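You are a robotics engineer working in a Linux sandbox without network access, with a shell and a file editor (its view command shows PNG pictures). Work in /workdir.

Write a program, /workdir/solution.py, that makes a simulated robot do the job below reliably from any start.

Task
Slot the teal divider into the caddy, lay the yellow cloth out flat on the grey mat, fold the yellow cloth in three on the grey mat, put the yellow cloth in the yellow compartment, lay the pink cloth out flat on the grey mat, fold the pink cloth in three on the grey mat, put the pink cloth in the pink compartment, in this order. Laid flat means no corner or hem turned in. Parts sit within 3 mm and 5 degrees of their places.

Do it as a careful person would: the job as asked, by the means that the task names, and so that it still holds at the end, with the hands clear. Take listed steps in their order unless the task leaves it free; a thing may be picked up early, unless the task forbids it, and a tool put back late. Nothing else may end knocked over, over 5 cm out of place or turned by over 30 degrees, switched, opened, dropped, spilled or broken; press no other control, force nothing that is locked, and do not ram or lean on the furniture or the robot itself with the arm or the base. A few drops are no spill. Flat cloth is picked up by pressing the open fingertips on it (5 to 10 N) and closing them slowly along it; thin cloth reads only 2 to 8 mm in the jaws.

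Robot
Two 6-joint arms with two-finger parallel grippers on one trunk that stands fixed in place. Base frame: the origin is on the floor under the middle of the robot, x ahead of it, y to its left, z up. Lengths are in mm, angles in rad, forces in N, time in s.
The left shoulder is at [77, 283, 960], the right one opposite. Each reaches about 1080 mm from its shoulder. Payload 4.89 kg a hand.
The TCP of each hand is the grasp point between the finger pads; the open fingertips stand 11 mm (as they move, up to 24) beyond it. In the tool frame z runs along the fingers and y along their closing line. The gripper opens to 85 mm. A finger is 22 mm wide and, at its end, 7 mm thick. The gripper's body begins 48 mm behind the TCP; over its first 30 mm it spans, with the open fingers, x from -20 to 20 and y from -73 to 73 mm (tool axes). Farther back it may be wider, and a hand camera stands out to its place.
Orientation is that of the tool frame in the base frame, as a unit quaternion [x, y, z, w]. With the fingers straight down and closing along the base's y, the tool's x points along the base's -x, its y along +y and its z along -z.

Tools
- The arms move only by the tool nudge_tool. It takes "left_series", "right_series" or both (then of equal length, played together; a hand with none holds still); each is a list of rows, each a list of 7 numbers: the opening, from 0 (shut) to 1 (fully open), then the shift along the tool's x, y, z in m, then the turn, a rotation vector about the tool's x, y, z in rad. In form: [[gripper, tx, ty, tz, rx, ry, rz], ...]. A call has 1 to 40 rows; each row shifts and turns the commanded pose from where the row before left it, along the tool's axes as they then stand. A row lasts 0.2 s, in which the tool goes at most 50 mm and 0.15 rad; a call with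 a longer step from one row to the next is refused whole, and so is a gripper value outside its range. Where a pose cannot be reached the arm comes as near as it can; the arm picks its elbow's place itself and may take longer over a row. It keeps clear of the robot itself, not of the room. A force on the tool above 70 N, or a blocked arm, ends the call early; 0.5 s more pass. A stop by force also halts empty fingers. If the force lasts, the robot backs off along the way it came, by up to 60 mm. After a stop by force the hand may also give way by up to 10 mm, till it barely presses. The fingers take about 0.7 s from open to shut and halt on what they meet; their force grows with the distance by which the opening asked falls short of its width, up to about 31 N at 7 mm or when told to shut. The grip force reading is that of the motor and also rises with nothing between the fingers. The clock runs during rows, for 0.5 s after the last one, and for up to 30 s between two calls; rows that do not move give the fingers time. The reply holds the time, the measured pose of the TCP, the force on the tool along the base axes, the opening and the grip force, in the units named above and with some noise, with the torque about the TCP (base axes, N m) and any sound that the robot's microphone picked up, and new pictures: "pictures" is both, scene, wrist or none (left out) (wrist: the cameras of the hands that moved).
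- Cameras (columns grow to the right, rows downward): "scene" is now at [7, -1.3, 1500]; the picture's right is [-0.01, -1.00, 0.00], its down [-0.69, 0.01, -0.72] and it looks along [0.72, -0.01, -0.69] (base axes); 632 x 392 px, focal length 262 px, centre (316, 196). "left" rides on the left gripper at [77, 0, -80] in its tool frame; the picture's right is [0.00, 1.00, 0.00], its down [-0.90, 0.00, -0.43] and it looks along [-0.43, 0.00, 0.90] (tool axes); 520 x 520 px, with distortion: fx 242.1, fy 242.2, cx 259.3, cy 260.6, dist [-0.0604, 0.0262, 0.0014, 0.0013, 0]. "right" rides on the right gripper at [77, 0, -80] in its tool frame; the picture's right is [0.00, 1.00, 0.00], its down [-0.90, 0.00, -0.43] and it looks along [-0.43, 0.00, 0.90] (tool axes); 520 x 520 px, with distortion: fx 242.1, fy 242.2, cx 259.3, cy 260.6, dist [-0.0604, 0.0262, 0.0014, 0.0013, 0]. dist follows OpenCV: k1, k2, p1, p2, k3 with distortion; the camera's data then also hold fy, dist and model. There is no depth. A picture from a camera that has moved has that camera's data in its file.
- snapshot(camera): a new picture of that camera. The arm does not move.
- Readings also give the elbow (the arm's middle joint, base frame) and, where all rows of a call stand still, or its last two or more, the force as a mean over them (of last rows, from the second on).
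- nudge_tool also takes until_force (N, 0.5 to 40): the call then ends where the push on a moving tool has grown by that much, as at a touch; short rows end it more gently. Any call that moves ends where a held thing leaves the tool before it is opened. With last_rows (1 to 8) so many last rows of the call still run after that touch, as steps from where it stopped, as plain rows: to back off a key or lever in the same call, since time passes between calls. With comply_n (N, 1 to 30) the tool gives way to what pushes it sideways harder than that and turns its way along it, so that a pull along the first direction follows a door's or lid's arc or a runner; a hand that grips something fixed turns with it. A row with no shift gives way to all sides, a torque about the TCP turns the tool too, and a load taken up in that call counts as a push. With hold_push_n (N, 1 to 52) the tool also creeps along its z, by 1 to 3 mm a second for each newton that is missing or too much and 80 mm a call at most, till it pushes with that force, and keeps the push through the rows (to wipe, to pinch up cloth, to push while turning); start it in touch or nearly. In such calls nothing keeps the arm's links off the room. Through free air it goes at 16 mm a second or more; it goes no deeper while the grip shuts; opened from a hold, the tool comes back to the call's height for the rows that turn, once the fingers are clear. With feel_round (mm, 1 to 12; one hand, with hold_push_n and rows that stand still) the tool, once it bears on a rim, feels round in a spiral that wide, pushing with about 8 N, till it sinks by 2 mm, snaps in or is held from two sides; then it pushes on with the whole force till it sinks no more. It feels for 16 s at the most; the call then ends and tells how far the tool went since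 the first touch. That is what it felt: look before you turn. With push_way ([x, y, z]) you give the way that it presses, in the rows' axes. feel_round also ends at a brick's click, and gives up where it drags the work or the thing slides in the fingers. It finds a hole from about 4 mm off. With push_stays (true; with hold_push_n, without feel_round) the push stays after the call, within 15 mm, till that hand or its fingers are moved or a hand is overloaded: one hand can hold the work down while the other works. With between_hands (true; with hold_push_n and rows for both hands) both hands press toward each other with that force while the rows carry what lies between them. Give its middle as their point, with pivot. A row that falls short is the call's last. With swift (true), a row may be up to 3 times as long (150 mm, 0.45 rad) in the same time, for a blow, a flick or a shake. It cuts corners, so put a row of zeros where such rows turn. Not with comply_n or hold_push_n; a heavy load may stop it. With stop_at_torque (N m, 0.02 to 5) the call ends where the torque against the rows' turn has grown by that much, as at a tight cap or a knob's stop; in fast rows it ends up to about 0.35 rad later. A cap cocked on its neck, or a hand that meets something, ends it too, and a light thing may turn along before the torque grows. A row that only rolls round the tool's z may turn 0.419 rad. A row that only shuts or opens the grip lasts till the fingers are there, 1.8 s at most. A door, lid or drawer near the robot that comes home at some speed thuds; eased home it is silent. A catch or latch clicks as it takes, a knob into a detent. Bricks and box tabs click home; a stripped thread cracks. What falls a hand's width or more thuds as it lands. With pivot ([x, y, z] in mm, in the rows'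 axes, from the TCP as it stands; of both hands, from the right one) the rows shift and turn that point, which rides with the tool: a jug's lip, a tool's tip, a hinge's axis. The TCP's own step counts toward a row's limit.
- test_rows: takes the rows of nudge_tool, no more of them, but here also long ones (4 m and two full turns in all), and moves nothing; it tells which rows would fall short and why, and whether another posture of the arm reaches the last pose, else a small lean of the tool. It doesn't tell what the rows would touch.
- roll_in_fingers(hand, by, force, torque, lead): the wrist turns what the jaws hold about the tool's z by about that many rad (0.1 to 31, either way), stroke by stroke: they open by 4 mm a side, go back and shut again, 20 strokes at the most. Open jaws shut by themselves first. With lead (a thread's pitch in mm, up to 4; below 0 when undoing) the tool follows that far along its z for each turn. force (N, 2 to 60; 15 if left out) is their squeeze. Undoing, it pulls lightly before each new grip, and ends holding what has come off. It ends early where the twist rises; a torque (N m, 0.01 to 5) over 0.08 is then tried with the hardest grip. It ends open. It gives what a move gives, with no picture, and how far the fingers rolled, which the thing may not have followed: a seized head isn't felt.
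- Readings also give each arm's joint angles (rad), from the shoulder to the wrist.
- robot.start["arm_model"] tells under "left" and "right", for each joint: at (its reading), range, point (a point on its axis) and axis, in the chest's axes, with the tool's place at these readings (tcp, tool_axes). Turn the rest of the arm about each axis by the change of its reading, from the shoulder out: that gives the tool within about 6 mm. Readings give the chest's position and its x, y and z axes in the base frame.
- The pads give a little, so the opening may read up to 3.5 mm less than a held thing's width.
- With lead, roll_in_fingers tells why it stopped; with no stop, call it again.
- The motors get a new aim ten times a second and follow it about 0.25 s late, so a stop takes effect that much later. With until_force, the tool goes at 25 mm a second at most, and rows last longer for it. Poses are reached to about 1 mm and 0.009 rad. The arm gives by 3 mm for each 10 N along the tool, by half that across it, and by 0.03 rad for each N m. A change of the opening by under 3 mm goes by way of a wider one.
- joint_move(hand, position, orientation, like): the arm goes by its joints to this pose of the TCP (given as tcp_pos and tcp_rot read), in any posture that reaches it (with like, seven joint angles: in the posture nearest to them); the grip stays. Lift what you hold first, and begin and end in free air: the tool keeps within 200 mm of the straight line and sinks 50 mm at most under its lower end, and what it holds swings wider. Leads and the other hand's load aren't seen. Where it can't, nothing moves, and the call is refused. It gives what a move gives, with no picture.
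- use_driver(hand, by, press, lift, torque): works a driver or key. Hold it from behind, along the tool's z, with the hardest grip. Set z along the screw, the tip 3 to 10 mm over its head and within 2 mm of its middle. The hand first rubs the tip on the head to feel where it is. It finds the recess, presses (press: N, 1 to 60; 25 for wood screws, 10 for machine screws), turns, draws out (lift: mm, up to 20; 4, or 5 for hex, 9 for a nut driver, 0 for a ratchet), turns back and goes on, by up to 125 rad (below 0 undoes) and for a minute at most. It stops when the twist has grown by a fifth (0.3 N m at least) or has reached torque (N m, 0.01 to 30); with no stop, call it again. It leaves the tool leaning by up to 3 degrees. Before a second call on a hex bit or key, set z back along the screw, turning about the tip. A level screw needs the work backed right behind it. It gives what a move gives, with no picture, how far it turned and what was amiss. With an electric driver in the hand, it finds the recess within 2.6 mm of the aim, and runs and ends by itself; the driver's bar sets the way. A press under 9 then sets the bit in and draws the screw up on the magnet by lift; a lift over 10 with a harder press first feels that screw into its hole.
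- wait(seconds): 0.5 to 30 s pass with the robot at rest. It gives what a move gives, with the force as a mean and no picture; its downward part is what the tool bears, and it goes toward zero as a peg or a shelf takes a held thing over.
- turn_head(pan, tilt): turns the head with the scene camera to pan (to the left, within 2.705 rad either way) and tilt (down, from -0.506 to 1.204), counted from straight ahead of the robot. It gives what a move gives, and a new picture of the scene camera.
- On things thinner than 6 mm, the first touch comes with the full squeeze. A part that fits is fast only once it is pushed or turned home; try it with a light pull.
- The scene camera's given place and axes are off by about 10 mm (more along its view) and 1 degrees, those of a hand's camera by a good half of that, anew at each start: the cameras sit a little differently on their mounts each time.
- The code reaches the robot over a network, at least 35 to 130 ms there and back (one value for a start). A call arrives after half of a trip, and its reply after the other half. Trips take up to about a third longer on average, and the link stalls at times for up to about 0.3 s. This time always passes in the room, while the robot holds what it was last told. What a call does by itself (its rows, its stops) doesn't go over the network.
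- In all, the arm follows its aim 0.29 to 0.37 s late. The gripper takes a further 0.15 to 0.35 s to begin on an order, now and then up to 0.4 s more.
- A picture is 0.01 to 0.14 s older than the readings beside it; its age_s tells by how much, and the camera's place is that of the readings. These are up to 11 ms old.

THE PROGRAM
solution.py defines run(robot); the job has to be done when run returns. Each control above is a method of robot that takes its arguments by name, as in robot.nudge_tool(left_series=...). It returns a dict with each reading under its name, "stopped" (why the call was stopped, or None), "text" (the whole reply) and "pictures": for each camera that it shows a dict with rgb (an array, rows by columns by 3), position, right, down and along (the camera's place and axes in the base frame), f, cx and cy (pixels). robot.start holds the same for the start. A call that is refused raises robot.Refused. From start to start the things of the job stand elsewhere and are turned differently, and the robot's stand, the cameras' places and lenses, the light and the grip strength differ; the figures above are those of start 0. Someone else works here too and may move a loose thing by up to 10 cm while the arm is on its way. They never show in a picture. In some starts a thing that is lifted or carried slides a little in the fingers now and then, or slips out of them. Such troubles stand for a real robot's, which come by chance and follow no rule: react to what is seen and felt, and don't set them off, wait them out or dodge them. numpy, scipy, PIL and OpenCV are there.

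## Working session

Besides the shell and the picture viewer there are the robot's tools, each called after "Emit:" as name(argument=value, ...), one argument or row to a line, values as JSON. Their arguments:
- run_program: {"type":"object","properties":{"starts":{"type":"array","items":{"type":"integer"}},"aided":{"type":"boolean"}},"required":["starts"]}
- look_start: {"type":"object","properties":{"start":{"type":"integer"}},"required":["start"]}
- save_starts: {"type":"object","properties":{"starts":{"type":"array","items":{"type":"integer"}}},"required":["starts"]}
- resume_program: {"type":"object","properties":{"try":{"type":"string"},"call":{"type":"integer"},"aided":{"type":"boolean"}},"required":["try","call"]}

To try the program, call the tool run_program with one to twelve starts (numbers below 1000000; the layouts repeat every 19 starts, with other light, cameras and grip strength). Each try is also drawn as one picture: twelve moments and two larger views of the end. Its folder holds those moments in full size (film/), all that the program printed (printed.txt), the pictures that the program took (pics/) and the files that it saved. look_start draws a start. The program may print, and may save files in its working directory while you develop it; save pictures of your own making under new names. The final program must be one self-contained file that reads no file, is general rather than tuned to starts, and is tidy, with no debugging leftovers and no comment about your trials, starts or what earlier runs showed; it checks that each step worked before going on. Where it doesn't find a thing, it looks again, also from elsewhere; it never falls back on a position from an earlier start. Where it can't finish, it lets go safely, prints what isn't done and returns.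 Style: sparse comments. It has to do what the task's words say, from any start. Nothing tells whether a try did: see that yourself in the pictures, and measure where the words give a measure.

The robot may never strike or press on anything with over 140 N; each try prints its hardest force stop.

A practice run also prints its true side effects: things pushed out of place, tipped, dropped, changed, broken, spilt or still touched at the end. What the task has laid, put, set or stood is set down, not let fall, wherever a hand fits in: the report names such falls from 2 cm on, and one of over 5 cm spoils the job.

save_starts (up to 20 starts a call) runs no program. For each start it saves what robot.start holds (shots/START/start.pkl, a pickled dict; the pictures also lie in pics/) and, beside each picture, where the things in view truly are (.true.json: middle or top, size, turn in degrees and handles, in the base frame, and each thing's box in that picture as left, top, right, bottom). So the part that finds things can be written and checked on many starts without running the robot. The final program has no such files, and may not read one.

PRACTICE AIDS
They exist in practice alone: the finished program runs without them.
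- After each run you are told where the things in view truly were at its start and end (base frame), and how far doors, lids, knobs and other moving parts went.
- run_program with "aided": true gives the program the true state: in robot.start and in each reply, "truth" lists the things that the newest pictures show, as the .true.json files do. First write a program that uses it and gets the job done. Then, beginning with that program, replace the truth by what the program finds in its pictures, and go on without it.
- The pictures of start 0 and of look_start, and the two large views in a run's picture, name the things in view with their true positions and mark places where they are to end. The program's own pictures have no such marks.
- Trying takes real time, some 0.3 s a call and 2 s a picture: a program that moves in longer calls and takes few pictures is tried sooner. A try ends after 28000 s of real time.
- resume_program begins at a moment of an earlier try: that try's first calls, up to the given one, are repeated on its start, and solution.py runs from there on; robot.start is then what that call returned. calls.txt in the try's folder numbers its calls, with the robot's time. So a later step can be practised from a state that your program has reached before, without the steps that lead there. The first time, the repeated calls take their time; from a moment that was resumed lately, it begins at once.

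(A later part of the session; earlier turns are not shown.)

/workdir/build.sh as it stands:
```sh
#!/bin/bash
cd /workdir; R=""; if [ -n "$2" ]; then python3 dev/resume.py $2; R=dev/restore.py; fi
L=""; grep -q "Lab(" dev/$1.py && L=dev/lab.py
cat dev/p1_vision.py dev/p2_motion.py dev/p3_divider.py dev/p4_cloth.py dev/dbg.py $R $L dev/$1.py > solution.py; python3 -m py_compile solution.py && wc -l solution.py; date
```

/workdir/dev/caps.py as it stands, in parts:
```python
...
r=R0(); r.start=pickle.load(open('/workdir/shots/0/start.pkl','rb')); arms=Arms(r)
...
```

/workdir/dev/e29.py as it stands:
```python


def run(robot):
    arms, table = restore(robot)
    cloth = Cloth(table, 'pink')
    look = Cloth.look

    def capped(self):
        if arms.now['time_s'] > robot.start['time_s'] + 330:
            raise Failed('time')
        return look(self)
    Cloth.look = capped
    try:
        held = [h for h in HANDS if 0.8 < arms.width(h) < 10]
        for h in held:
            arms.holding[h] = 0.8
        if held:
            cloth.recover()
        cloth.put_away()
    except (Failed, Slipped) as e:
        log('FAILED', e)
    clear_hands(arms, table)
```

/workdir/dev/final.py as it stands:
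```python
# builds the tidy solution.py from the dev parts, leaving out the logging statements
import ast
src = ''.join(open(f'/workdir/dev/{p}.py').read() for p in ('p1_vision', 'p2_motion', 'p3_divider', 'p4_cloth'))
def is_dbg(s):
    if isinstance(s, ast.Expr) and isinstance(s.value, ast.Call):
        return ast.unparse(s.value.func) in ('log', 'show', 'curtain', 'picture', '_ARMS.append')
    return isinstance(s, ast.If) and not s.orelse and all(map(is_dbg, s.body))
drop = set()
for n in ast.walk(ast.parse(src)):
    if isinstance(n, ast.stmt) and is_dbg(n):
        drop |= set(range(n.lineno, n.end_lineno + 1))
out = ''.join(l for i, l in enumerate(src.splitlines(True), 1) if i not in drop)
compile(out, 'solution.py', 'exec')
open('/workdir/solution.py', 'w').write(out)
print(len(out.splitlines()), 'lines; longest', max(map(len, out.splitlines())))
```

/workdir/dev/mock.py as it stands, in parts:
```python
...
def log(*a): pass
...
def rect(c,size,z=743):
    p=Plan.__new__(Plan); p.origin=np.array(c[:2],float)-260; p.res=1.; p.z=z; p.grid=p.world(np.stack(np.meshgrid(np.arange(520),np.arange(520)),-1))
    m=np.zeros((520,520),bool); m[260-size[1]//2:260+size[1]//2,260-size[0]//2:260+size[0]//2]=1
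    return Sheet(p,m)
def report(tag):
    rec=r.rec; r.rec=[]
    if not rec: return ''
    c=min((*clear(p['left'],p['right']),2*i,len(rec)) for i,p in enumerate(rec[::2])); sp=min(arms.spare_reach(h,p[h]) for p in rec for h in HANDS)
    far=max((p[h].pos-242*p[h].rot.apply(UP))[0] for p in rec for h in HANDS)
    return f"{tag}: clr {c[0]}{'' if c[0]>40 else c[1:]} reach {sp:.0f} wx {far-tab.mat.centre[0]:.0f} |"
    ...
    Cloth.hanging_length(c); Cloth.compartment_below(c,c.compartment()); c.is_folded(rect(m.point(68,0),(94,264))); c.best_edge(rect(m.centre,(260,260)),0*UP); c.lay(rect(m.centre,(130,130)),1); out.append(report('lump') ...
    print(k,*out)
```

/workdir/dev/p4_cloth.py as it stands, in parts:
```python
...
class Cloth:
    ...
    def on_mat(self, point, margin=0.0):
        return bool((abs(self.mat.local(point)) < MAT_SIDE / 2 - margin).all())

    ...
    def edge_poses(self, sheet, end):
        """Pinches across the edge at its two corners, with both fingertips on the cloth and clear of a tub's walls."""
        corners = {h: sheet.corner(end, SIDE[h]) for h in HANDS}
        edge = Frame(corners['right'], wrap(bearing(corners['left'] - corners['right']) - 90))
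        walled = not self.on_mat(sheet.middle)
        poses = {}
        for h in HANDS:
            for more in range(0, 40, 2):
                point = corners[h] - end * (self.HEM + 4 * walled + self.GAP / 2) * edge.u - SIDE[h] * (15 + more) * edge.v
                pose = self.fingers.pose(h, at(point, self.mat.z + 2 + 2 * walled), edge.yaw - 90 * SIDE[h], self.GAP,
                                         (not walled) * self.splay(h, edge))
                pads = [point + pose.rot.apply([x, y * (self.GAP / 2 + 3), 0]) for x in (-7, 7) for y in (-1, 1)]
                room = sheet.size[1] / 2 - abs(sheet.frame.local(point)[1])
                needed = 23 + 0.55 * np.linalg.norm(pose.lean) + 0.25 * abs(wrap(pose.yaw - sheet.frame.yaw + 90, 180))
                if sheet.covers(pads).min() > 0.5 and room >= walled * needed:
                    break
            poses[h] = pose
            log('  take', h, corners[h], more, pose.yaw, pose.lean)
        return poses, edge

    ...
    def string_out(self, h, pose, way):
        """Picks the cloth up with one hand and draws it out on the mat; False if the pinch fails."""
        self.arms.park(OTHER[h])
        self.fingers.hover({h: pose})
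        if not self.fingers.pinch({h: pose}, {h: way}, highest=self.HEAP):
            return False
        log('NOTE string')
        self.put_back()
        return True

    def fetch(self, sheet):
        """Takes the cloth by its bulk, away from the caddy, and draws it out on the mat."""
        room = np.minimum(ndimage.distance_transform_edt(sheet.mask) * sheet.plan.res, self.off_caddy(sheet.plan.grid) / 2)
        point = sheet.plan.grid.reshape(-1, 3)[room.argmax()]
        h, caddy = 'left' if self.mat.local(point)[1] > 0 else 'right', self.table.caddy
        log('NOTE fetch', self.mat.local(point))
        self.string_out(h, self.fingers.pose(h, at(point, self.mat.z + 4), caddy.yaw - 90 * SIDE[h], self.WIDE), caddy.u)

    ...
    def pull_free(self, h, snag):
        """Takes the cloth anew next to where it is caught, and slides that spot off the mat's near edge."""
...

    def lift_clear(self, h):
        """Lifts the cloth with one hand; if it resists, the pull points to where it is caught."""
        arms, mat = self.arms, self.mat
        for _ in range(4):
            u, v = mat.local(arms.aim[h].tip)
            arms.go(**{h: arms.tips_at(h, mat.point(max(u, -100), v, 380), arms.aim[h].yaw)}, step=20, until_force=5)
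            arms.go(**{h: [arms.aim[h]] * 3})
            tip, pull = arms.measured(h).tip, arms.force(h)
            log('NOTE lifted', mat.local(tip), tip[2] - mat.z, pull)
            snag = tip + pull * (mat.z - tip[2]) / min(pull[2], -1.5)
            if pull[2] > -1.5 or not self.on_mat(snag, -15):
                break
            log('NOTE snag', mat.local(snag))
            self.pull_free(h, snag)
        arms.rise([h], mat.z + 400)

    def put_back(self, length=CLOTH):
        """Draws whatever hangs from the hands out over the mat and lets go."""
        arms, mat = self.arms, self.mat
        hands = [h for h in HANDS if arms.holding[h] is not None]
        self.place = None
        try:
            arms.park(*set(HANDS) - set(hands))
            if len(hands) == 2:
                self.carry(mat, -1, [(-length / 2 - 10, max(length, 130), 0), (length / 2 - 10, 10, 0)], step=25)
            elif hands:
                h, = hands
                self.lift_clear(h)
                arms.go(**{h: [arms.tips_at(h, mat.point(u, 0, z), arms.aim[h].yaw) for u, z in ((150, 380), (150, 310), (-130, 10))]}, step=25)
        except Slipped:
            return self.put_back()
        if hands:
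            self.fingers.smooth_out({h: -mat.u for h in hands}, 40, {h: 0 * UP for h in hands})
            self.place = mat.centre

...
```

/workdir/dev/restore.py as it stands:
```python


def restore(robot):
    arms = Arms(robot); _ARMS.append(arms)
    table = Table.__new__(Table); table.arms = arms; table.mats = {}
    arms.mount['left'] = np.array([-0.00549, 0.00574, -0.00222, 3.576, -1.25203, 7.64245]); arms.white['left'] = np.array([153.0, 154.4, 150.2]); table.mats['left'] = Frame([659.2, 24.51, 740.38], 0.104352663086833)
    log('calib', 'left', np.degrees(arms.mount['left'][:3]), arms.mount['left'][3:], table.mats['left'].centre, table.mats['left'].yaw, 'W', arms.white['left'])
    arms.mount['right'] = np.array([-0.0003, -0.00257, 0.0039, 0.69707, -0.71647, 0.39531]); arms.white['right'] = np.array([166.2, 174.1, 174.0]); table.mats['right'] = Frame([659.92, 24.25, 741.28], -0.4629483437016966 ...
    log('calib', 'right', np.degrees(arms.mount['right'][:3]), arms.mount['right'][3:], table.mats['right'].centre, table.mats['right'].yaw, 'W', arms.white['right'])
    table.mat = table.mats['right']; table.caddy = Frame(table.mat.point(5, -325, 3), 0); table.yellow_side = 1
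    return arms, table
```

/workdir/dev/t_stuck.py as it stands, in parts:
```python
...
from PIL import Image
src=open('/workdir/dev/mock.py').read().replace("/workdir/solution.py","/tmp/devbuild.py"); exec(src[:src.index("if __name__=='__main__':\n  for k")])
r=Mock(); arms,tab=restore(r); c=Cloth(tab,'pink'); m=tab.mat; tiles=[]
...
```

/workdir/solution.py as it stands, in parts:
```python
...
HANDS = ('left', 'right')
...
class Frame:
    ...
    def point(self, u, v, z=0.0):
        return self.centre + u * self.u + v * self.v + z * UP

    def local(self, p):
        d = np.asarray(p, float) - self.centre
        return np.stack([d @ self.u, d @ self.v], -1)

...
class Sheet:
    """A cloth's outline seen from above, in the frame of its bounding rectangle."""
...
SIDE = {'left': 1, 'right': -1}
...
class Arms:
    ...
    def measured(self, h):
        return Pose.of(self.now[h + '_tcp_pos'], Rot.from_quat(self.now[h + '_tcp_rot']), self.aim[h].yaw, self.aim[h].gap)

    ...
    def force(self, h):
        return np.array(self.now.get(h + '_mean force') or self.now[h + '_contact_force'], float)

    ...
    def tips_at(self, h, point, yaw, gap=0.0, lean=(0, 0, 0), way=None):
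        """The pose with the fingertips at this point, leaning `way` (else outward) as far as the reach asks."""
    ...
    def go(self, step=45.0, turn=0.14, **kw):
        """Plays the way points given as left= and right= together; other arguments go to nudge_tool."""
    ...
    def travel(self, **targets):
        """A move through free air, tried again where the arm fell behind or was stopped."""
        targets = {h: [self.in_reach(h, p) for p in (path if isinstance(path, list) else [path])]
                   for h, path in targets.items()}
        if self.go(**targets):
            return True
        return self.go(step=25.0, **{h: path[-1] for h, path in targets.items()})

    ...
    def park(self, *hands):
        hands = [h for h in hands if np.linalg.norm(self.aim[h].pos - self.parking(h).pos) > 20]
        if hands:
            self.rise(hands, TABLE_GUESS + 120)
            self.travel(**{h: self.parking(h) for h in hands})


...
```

Emit:
resume_program(
  try="043_start881079",
  call=215,
)

```text
start 881079: the program ran to its end; ended at 685 s after 128 calls; force stops 0; side effects: none; picture: runs/046_start881079/film.png
truly, at the start (base frame, mm): caddy divider middle [878.0, 23.0, 768.0], turned -84.0 degrees; yellow cloth middle [614.0, 315.0, 756.0]; grey mat top [660.0, 25.0, 742.0], turned -90.0 degrees; yellow compartment top [665.0, -235.0, 745.0], turned -90.0 degrees; pink cloth middle [789.0, 315.0, 757.0]; pink compartment top [665.0, -365.0, 745.0], turned -90.0 degrees; cloth caddy middle [665.0, -300.0, 760.0], turned -90.0 degrees; wash tub middle [703.0, 317.0, 757.0], turned -91.0 degrees; tin middle [615.0, 520.0, 749.0], turned -78.0 degrees; ring cutter middle [715.0, 520.0, 750.0], turned -90.0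 degrees; divider rest middle [878.0, 23.0, 749.0], turned -84.0 degrees
truly, at the end (base frame, mm): caddy divider middle [668.0, -300.0, 767.0], turned -1.0 degrees; yellow cloth middle [672.0, -244.0, 749.0]; grey mat top [660.0, 25.0, 742.0], turned -90.0 degrees; yellow compartment top [670.0, -235.0, 745.0], turned -91.0 degrees; pink cloth middle [658.0, -376.0, 751.0]; pink compartment top [668.0, -365.0, 745.0], turned -91.0 degrees; tin middle [615.0, 520.0, 749.0], turned -78.0 degrees; pink box right front ear middle [589.0, 618.0, 741.0], turned to -0.0 degrees (shut 90.0, open 0.0); cloth caddy middle [669.0, -300.0, 760.0], turned -91.0 degrees; ring cutter middle [715.0, 520.0, 750.0], turned -90.0 degrees; wash tub middle [703.0, 317.0, 757.0], turned -91.0 degrees; folded teal t-shirt middle [596.0, -706.0, 770.0], turned -89.0 degrees; pink box right side middle [691.0, 618.0, 741.0], turned to 0.0 degrees (shut 90.0, open 0.0); folded teal t-shirt middle [593.0, -715.0, 750.0], turned -91.0 degrees; pink box inner wall middle [533.0, 730.0, 741.0], turned to -0.0 degrees (shut 90.0, open 0.0); pink box wall top middle [561.0, 730.0, 741.0], turned to -0.0 degrees (shut 90.0, open 0.0)
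truly, parts that move: pink box front wall turns from 90 (shut) to 0 (open) degrees: -0 at the start, -0 to -0 on the way, -0 at the end; pink box wall top turns from 90 (shut) to 0 (open) degrees: -0 at the start, -0 to -0 on the way, -0 at the end; pink box inner wall turns from 90 (shut) to 0 (open) degrees: -0 at the start, -0 to -0 on the way, -0 at the end; pink box right side turns from 90 (shut) to 0 (open) degrees: 0 at the start, 0 to 0 on the way, 0 at the end; pink box right back ear turns from 90 (shut) to 0 (open) degrees: 0 at the start, 0 to 0 on the way, 0 at the end; pink box back wall turns from 90 (shut) to 0 (open) degrees: -0 at the start, -0 to -0 on the way, -0 at the end; pink box right front ear turns from 90 (shut) to 0 (open) degrees: -0 at the start, -0 to -0 on the way, -0 at the end
```

```bash
cd /workdir; cp dev/final_043.py solution.py; d=$(ls -dt runs/* | head -1); grep -v 'take \|apart\|unmoved\|calib' $d/log.txt | cut -c1-150 | head -70
```

```text
 405.8    stopped: stopped in row 2 (left hand): the force on the tool changed by as much as was asked; the commanded pose now lies on the row's line,
 407.0 NOTE lifted [  1.01 119.16] 227.72 [-1.   -4.77 -5.35]
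 407.0 NOTE snag [-39.91 -84.21]
 422.2   touch [0.22] [(array([-1.7,  1.7,  8.3]), [0.01, 0.12, -0.06])]
 425.8   shut [('left', 1.5)]
 426.6   pinched [('left', 1.5)]
 433.1   pulled [-0.6 -0.7 -0.4] 1.5
 450.9 NOTE lifted [-102.04  -59.54] 376.02 [ 0.18 -0.08  0.09]
 468.2 SHEET 1 [-26.  16.] 7 size [233. 136.] side 141 ang [122, 164, 64, 60] sides [233.  96. 214.   5.] top []
 479.0   touch [0.27 4.47] [(array([-2. , -0.2,  7.8]), [-0.07, 0.07, 0.0]), (array([-3.2, -1.5,  7.6]), [-0.03, -0.06, 0.04])]
 481.6   shut [('left', 2.3), ('right', 2.5)]
 482.5   pinched [('left', 2.3), ('right', 2.5)]
 490.4    stopped: stopped in row 10 (left hand): the force on the tool changed by as much as was asked; the commanded pose now lies on the row's line
 490.4   span 218.2 -63.1 1
 506.7 SHEET 2 [ 90. -13.] 37 size [253. 239.] side 197 ang [146, 99, 93, 148] sides [126. 186. 239. 260.] top []
 514.2    stopped: stopped in row 5 (right hand): the force on the tool changed by as much as was asked; the commanded pose now lies on the row's line
 516.8   touch [-0.03  2.74] [(array([-1.7,  0.8,  7.8]), [0.03, 0.07, 0.02]), (array([-2.5, -2.8,  7.5]), [-0.08, 0.12, 0.02])]
 519.5   shut [('left', 1.9), ('right', 2.8)]
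 520.3   pinched [('left', 1.9), ('right', 1.9)]
 526.7    stopped: stopped in row 4 (left hand): the force on the tool changed by as much as was asked; the commanded pose now lies on the row's line,
 526.7   span 213.78 -53.32 -1
 543.6 SHEET 3 [-11.  -6.] -5 size [250. 260.] side 237 ang [98, 99, 129, 119] sides [248. 253. 218. 221.] top []
 553.9   touch [-0.03  4.55] [(array([-2. ,  1.4,  7.6]), [0.02, 0.09, -0.01]), (array([-2.5, -1. ,  8. ]), [-0.15, 0.03, -0.04])]
 556.6   shut [('left', 1.8), ('right', 3.0)]
 557.4   pinched [('left', 1.8), ('right', 2.1)]
 565.7    stopped: stopped in row 6 (left hand): the force on the tool changed by as much as was asked; the commanded pose now lies on the row's line,
 565.7   span 238.14 -87.25 1
 582.0 SHEET 4 [31.  8.] -5 size [256. 260.] side 247 ang [106, 106, 111, 103] sides [251. 240. 246. 251.] top []
 591.9   touch [-0.28 -0.38] [(array([-0.5,  0.2,  2.1]), [0.05, -0.02, 0.03]), (array([-0.4, -0.3,  2.3]), [-0.01, -0.01, 0.02])]
 599.2 SHEET 5 [-12.   5.] 1 size [262. 269.] side 255 ang [86, 99, 106, 106] sides [253. 259. 253. 256.] top []
 609.4   touch [-0.08  0.12] [(array([-1.6,  0.6,  7.8]), [0.09, 0.15, -0.02]), (array([-1.7, -1. ,  7.7]), [-0.09, 0.13, 0.01])]
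 612.2   shut [('left', 1.9), ('right', 2.5)]
 613.1   pinched [('left', 1.9), ('right', 2.5)]
 617.7   folded [array([-36.  ,  -0.57,   0.  ]), array([-28.  ,  -0.45,   0.  ])]
 627.5   caddy [ 6.64 -0.66] None
 630.7 SHEET 6 [71.  5.] -1 size [ 93. 274.] side 151 ang [103, 106, 116, 102] sides [ 77. 262.  77. 257.] top []
 641.7   touch [0.36 0.46] [(array([-1.2,  0.7,  7.5]), [0.13, 0.24, -0.05]), (array([-1.6, -0.7,  7.7]), [0.02, 0.23, 0.02])]
 649.5   shut [('left', 4.1), ('right', 4.0)]
 650.4   pinched [('left', 3.7), ('right', 4.0)]
 654.0   hanging 100 49.47
 659.8   carried True [3.7, 3.6] [ -0.53 -24.99   0.  ]
 659.8   below [[np.float64(1.0), np.float64(1.0)], [np.float64(0.0), np.float64(0.0)]]
 665.8   lowered [ -0.53 -24.99   0.  ] [[-13.0, 111.0, 12], [-11.0, -113.0, 9]]
 682.1   caddy [-0.23  2.27] None
 682.1 STORED 0.34 [] []
```

```bash
cd /workdir; d=runs/046_start881079; ls $d | tr '\n' ' '; python3 - $d <<'E'
import sys,glob,cv2,numpy as np
fs=sorted(glob.glob(sys.argv[1]+'/top*.png')); T=[cv2.resize(cv2.imread(f)[50:470,50:470],(400,400)) for f in fs]
while len(T)%4: T.append(0*T[0])
cv2.imwrite('/workdir/v/a.png',np.vstack([np.hstack(T[i:i+4]) for i in range(0,len(T),4)]))
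E
grep -h 'hanging' runs/03[4-9]_start*/log.txt runs/040_start*/log.txt | awk '{print $3}' | sort -n | uniq -c | tr '\n' ';'
```

```text
calls.txt film film.png log.txt pics printed.txt solution.py top01_pink.png top02_pink.png top03_pink.png top04_pink.png top05_pink.png top06_pink.png top07_curtain.png top08_caddy.png       4 84;     11 88;     10 92;      8 96;      9 100;     10 104;      3 108;      1 112;      1 180;      1 184;      1 188;      3 192;      2 196;
```

View /workdir/v/a.png

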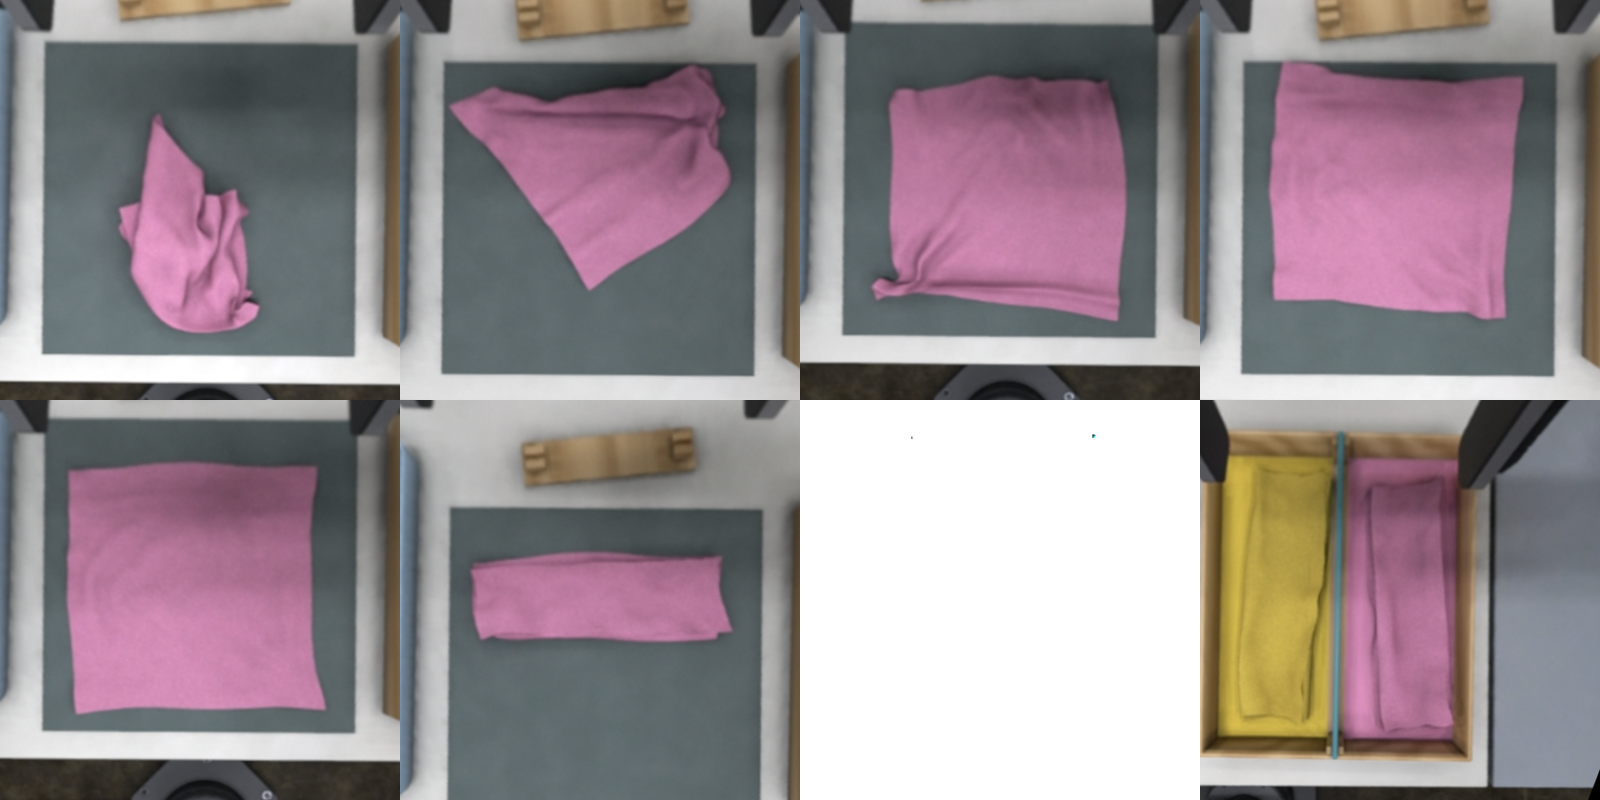

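```bash
cd /workdir && sed -i 's/+ 330:/+ 480:/' dev/e29.py && ./build.sh e29 043_start881079
```

```text
1802 solution.py
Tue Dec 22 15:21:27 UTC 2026
```

Emit:
resume_program(
  try="043_start881079",
  call=251,
)

```text
start 881079: the program ran to its end; ended at 973 s after 224 calls; force stops 0; side effects: none; picture: runs/047_start881079/film.png
truly, at the start (base frame, mm): caddy divider middle [878.0, 23.0, 768.0], turned -84.0 degrees; yellow cloth middle [614.0, 315.0, 756.0]; grey mat top [660.0, 25.0, 742.0], turned -90.0 degrees; yellow compartment top [665.0, -235.0, 745.0], turned -90.0 degrees; pink cloth middle [789.0, 315.0, 757.0]; pink compartment top [665.0, -365.0, 745.0], turned -90.0 degrees; cloth caddy middle [665.0, -300.0, 760.0], turned -90.0 degrees; wash tub middle [703.0, 317.0, 757.0], turned -91.0 degrees; tin middle [615.0, 520.0, 749.0], turned -78.0 degrees; ring cutter middle [715.0, 520.0, 750.0], turned -90.0 degrees; divider rest middle [878.0, 23.0, 749.0], turned -84.0 degrees
truly, at the end (base frame, mm): caddy divider middle [668.0, -300.0, 767.0], turned -1.0 degrees; yellow cloth middle [672.0, -244.0, 749.0]; grey mat top [660.0, 25.0, 742.0], turned -90.0 degrees; yellow compartment top [670.0, -235.0, 745.0], turned -91.0 degrees; pink cloth middle [644.0, 33.0, 744.0]; pink compartment top [668.0, -365.0, 745.0], turned -91.0 degrees; tin middle [615.0, 520.0, 749.0], turned -78.0 degrees; pink box right front ear middle [589.0, 618.0, 741.0], turned to -0.0 degrees (shut 90.0, open 0.0); cloth caddy middle [669.0, -300.0, 760.0], turned -91.0 degrees; ring cutter middle [715.0, 520.0, 750.0], turned -90.0 degrees; wash tub middle [703.0, 317.0, 757.0], turned -91.0 degrees; folded teal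 t-shirt middle [596.0, -706.0, 770.0], turned -89.0 degrees; pink box right side middle [691.0, 618.0, 741.0], turned to 0.0 degrees (shut 90.0, open 0.0); folded teal t-shirt middle [593.0, -715.0, 750.0], turned -91.0 degrees; pink box inner wall middle [533.0, 730.0, 741.0], turned to -0.0 degrees (shut 90.0, open 0.0); pink box wall top middle [561.0, 730.0, 741.0], turned to -0.0 degrees (shut 90.0, open 0.0)
truly, parts that move: pink box inner wall turns from 90 (shut) to 0 (open) degrees: -0 at the start, -0 to -0 on the way, -0 at the end; pink box wall top turns from 90 (shut) to 0 (open) degrees: -0 at the start, -0 to -0 on the way, -0 at the end; pink box front wall turns from 90 (shut) to 0 (open) degrees: -0 at the start, -0 to -0 on the way, -0 at the end; pink box right front ear turns from 90 (shut) to 0 (open) degrees: -0 at the start, -0 to -0 on the way, -0 at the end; pink box right side turns from 90 (shut) to 0 (open) degrees: 0 at the start, 0 to 0 on the way, 0 at the end; pink box right back ear turns from 90 (shut) to 0 (open) degrees: 0 at the start, 0 to 0 on the way, 0 at the end; pink box right lid wing turns from 90 (shut) to 0 (open) degrees: 0 at the start, 0 to 0 on the way, 0 at the end
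```

```bash
cd /workdir; cp dev/final_043.py solution.py; d=$(ls -dt runs/* | head -1); grep -v 'take \|apart\|unmoved\|calib\|shut\|force on the tool' $d/log.txt | cut -c1-130 | sed 's/\[(array.*//' | head -80; cat > dev/tops4.py <<'E'
import sys,glob,cv2,numpy as np
fs=sorted(glob.glob(sys.argv[1]+'/top*.png')); T=[cv2.resize(cv2.imread(f)[50:470,50:470],(300,300)) for f in fs]
while len(T)%6: T.append(0*T[0])
cv2.imwrite('/workdir/v/a.png',np.vstack([np.hstack(T[i:i+6]) for i in range(0,len(T),6)]))
E
python3 dev/tops4.py $d
```

```text
 481.3 SHEET 1 [  17. -146.] -40 size [187.  81.] side 98 ang [128, 139, 70, 65] sides [186.  39. 180.   3.] top []
 481.3 NOTE fetch [   1.78 -124.08]
 494.7   touch [-1.28] 
 499.0   pinched [('right', 3.7)]
 499.0 NOTE string
 503.2 NOTE lifted [ -23.91 -125.58] 55.02 [-0.51  0.33 -1.39]
 505.0    stopped: stopped in row 7 (right hand): the held thing left the tool; the commanded pose is now the measured one
 505.0    LOST ['right'] [0.0]
 512.8 SHEET 2 [ -14. -159.] -37 size [203. 109.] side 116 ang [164, 102, 74, 69] sides [198.  86. 195.   4.] top []
 512.8 NOTE fetch [ -59.66 -119.73]
 525.8   touch [-1.88] 
 531.0   pinched [('right', 3.6)]
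 531.0 NOTE string
 536.7 NOTE lifted [ -83.96 -118.56] 97.92 [ 1.08  1.04 -3.32]
 536.7 NOTE snag [-52.36 -87.63]
 550.6   touch [8.72] 
 554.9   pinched [('right', 2.0)]
 560.9   pulled [ 0.1  0.4 -0.1] 1.8
 578.8 NOTE lifted [-99.1  -61.32] 377.52 [-0.23 -0.15  0.02]
 595.1 SHEET 3 [-4.  7.] 16 size [277. 129.] side 149 ang [154, 132, 133, 92] sides [248.  69. 215.  84.] top []
 611.3   touch [0.27] 
 614.8   pinched [('left', 2.5)]
 614.8 NOTE string
 631.5 NOTE lifted [87.38 55.15] 378.22 [ 0.26  0.18 -0.08]
 647.8 SHEET 4 [-23.   3.] 6 size [270. 122.] side 144 ang [104, 151, 71, 90] sides [272.  52. 259.   9.] top []
 647.8 NOTE fetch [-51.02   2.59]
 660.7   touch [-0.98] 
 665.0   pinched [('left', 8.4)]
 665.0 NOTE string
 681.7 NOTE lifted [-74.74   2.81] 379.42 [-0.19 -0.13 -0.27]
 702.1 SHEET 5 [-66. -10.] -21 size [183. 136.] side 127 ang [112, 139, 98, 88] sides [109. 114. 161. 135.] top []
 713.2   touch [0.27 4.41] 
 717.4   pinched [('left', 2.5), ('right', 3.0)]
 725.3   span 186.31 -78.97 1
 744.5 SHEET 6 [114. -25.] -12 size [141. 317.] side 159 ang [70, 166, 115, 156] sides [149. 312.  25. 231.] top []
 756.5   touch [0.47 0.57] 
 760.0   pinched [('left', 2.5), ('right', 6.3)]
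 766.6   span 251.58 -16.64 -1
 784.2 SHEET 7 [-54.  19.] 5 size [147. 359.] side 170 ang [102, 90, 101, 99] sides [  8. 354.   9. 352.] top []
 793.9   touch [0.47 0.81] 
 797.4   pinched [('left', 1.9), ('right', 2.4)]
 802.9   span 195.9 -27.21 1
 819.2 SHEET 8 [38. -2.] -4 size [235. 272.] side 214 ang [72, 107, 135, 71] sides [203. 229. 198. 241.] top []
 829.8   touch [0.27 0.07] 
 833.9   pinched [('left', 1.6), ('right', 0.8)]
 838.9   touch [0.27] 
 842.4   pinched [('right', 2.0)]
 847.6   span 207.97 3.5 -1
 863.9 SHEET 9 [-21. -20.] -6 size [254. 256.] side 239 ang [99, 99, 132, 91] sides [252. 228. 232. 240.] top []
 876.6   touch [4.98 0.07] 
 880.7   pinched [('left', 1.7), ('right', 1.8)]
 887.8   span 223.96 79.49 -1
 904.1 SHEET 10 [-9.  3.] 0 size [256. 265.] side 249 ang [94, 97, 111, 119] sides [237. 255. 251. 235.] top []
 913.8   touch [-0.08 -0.08] 
 921.3 SHEET 11 [24.  4.] -3 size [256. 268.] side 251 ang [90, 98, 102, 150] sides [232. 255. 252. 246.] top []
 930.8   touch [-0.28 -0.18] 
 937.8 SHEET 12 [-12.   6.] 0 size [264. 270.] side 255 ang [90, 94, 106, 141] sides [247. 259. 254. 246.] top []
 947.4   touch [-0.28  0.12] 
 955.6 SHEET 13 [20.  0.] 0 size [264. 268.] side 254 ang [90, 94, 107, 165] sides [246. 257. 253. 243.] top []
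 966.1   touch [-0.18 -0.18] 
 969.0 FAILED time
```

View /workdir/v/a.png

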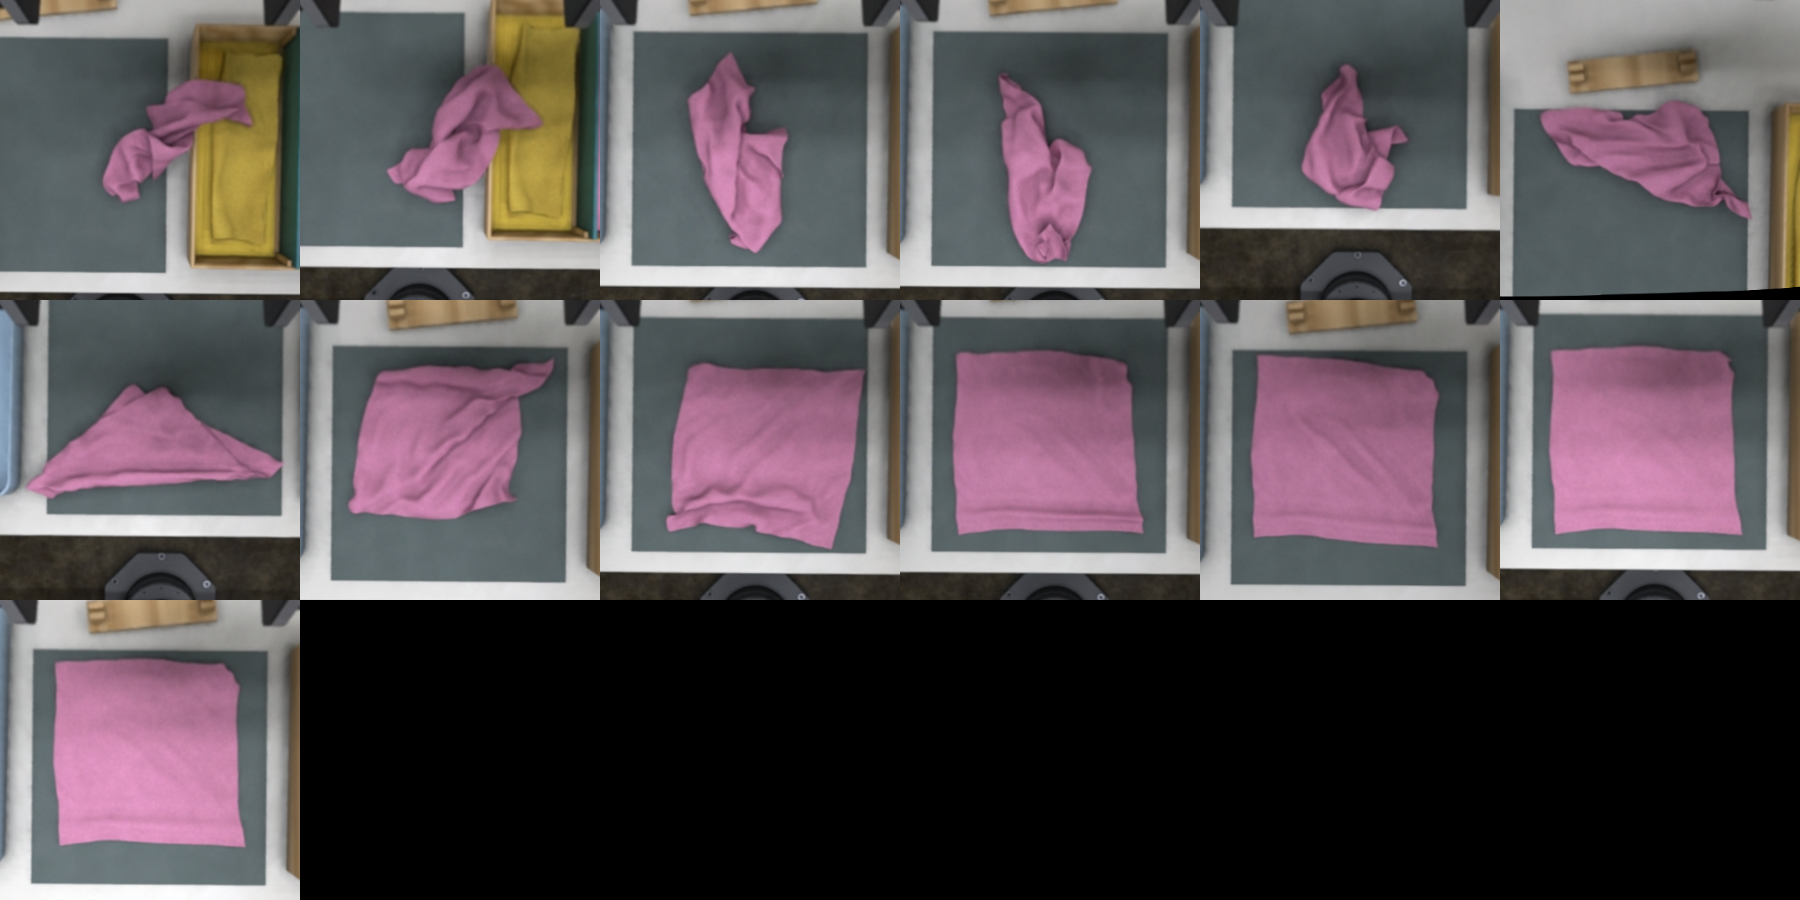

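```bash
cd /workdir && python3 - <<'E'
p='dev/p4_cloth.py'; s=open(p).read()
def rep(a,b):
    global s
    assert s.count(a)==1,(s.count(a),a)
    s=s.replace(a,b)
a=s.index('    def lift_clear(self, h):'); b=s.index('    def put_back(self')
s=s[:a]+'''    def lift_clear(self, h):
        """Lifts the cloth with one hand; if it resists, the pull points to where it is caught."""
        arms, mat = self.arms, self.mat
        for _ in range(5):
            u, v = mat.local(arms.aim[h].tip)
            if arms.go(**{h: arms.tips_at(h, mat.point(max(u, -100), v, 380), arms.aim[h].yaw)}, step=20, until_force=5):
                return
            arms.go(**{h: [arms.aim[h]] * 3})
            tip, pull = arms.measured(h).tip, arms.force(h)
            snag = tip + pull * (mat.z - tip[2]) / min(pull[2], -0.8)
            log('NOTE resists', mat.local(tip), tip[2] - mat.z, pull, mat.local(snag))
            if pull[2] < -0.8 and self.on_mat(snag, -15):
                self.pull_free(h, snag)

'''+s[b:]
rep('''        log('NOTE string')
        self.put_back()
''','''        log('NOTE string')
        self.failed_lays = 0
        self.put_back()
''')
open(p,'w').write(s)
p='dev/mock.py'; s=open(p).read()
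s=s.replace("    return Sheet(p,m)","    p.rgb=np.ones((520,520,3),np.float32)\n    return Sheet(p,m)")
s=s.replace("    print(k,*out)","""    for h in HANDS:
        for u,v in ((-140,140),(140,-140),(140,140),(-140,-140)):
            arms.holding={x:None for x in HANDS}; arms.park(*HANDS); arms.travel(**{h:arms.tips_at(h,m.point(0,0,200),-90*SIDE[h])}); arms.holding[h]=0.8; r.rec=[]
            c.pull_free(h,m.point(u,v)); c.put_back(); out.append(report(f'free {h} {u},{v}'))
    arms.holding={x:None for x in HANDS}; c.fetch(rect(m.point(20,-130),(120,100))); c.fetch(rect((L[2]+88,L[3]),(190,186),749)); out.append(report('fetch'))
    print(k,*out)""")
open(p,'w').write(s)
E
./build.sh e0 && python3 dev/mock.py 0 2 4 | sed 's/.*lump/lump/'; python3 dev/final.py; python3 -m pyflakes solution.py 2>&1 | head; python3 dev/verify.py 043 966182 326426 627919 831379 212106 560379 352156 822435 36369 87879 190603
```

```text
1768 solution.py
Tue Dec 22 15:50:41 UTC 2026
lump: clr 316 reach 11 wx 47 | rem: clr 77 reach 9 wx 142 | free left -140,140: clr 315 reach 13 wx 100 | free left 140,-140: clr 201 reach 6 wx 89 | free left 140,140: clr 316 reach 2 wx 150 | free left -140,-140: clr 201 reach 6 wx 76 | free right -140,140: clr 249 reach 2 wx 100 | free right 140,-140: clr 359 reach 9 wx 152 | free right 140,140: clr 249 reach 8 wx 105 | free right -140,-140: clr 359 reach 9 wx 100 | fetch: clr 315 reach 9 wx 117 |
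lump: clr 223 reach 10 wx 37 | rem: clr 77 reach 8 wx 142 | free left -140,140: clr 223 reach 1 wx 69 | free left 140,-140: clr 107 reach -131 wx 150 | free left 140,140: clr 219 reach 8 wx 132 | free left -140,-140: clr 107 reach 5 wx 33 | free right -140,140: clr 344 reach 14 wx 100 | free right 140,-140: clr 389 reach 14 wx 152 | free right 140,140: clr 345 reach 9 wx 139 | free right -140,-140: clr 389 reach 14 wx 100 | fetch: clr 223 reach 10 wx 123 |
lump: clr 244 reach 11 wx 127 | rem: clr 77 reach 125 wx 142 | free left -140,140: clr 243 reach 11 wx 127 | free left 140,-140: clr 146 reach 9 wx 150 | free left 140,140: clr 243 reach 11 wx 152 | free left -140,-140: clr 117 reach 11 wx 127 | free right -140,140: clr 267 reach 19 wx 150 | free right 140,-140: clr 355 reach 19 wx 152 | free right 140,140: clr 272 reach 19 wx 152 | free right -140,-140: clr 355 reach 19 wx 150 | fetch: clr 243 reach 11 wx 150 |
1634 lines; longest 144
python3.13: No module named pyflakes
36369: yellow .ooooF flat 258 folded 85 | pink .ooF flat 259 folded 87 |
87879: yellow .oooF flat 255 folded 87 | pink ...ooF flat 255 folded 82 |
190603: yellow ooooF flat 254 folded 84 | pink oooF flat 256 folded 87 |
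212106: yellow ooooF flat 257 folded 90 | pink .ooF flat 257 folded 87 |
326426: yellow .oooF flat 251 folded 86 | pink ..oF flat 251 folded 85 |
352156: yellow ..ooooo..ooF.....oF......oooF flat 254 folded 82 | pink .ooF...ooooF flat 253 folded 86 |
560379: yellow .oF flat 249 folded 88 | pink .ooF flat 252 folded 86 |
627919: yellow ooooF flat 252 folded 88 | pink .ooF flat 252 folded 85 |
822435: yellow .oooF flat 251 folded 86 | pink ..oF flat 250 folded 80 |
831379: yellow ...oF flat 248 folded 86 | pink .ooF flat 249 folded 82 |
966182: yellow ooooF flat 260 folded 91 | pink oooF flat 261 folded 88 |
```

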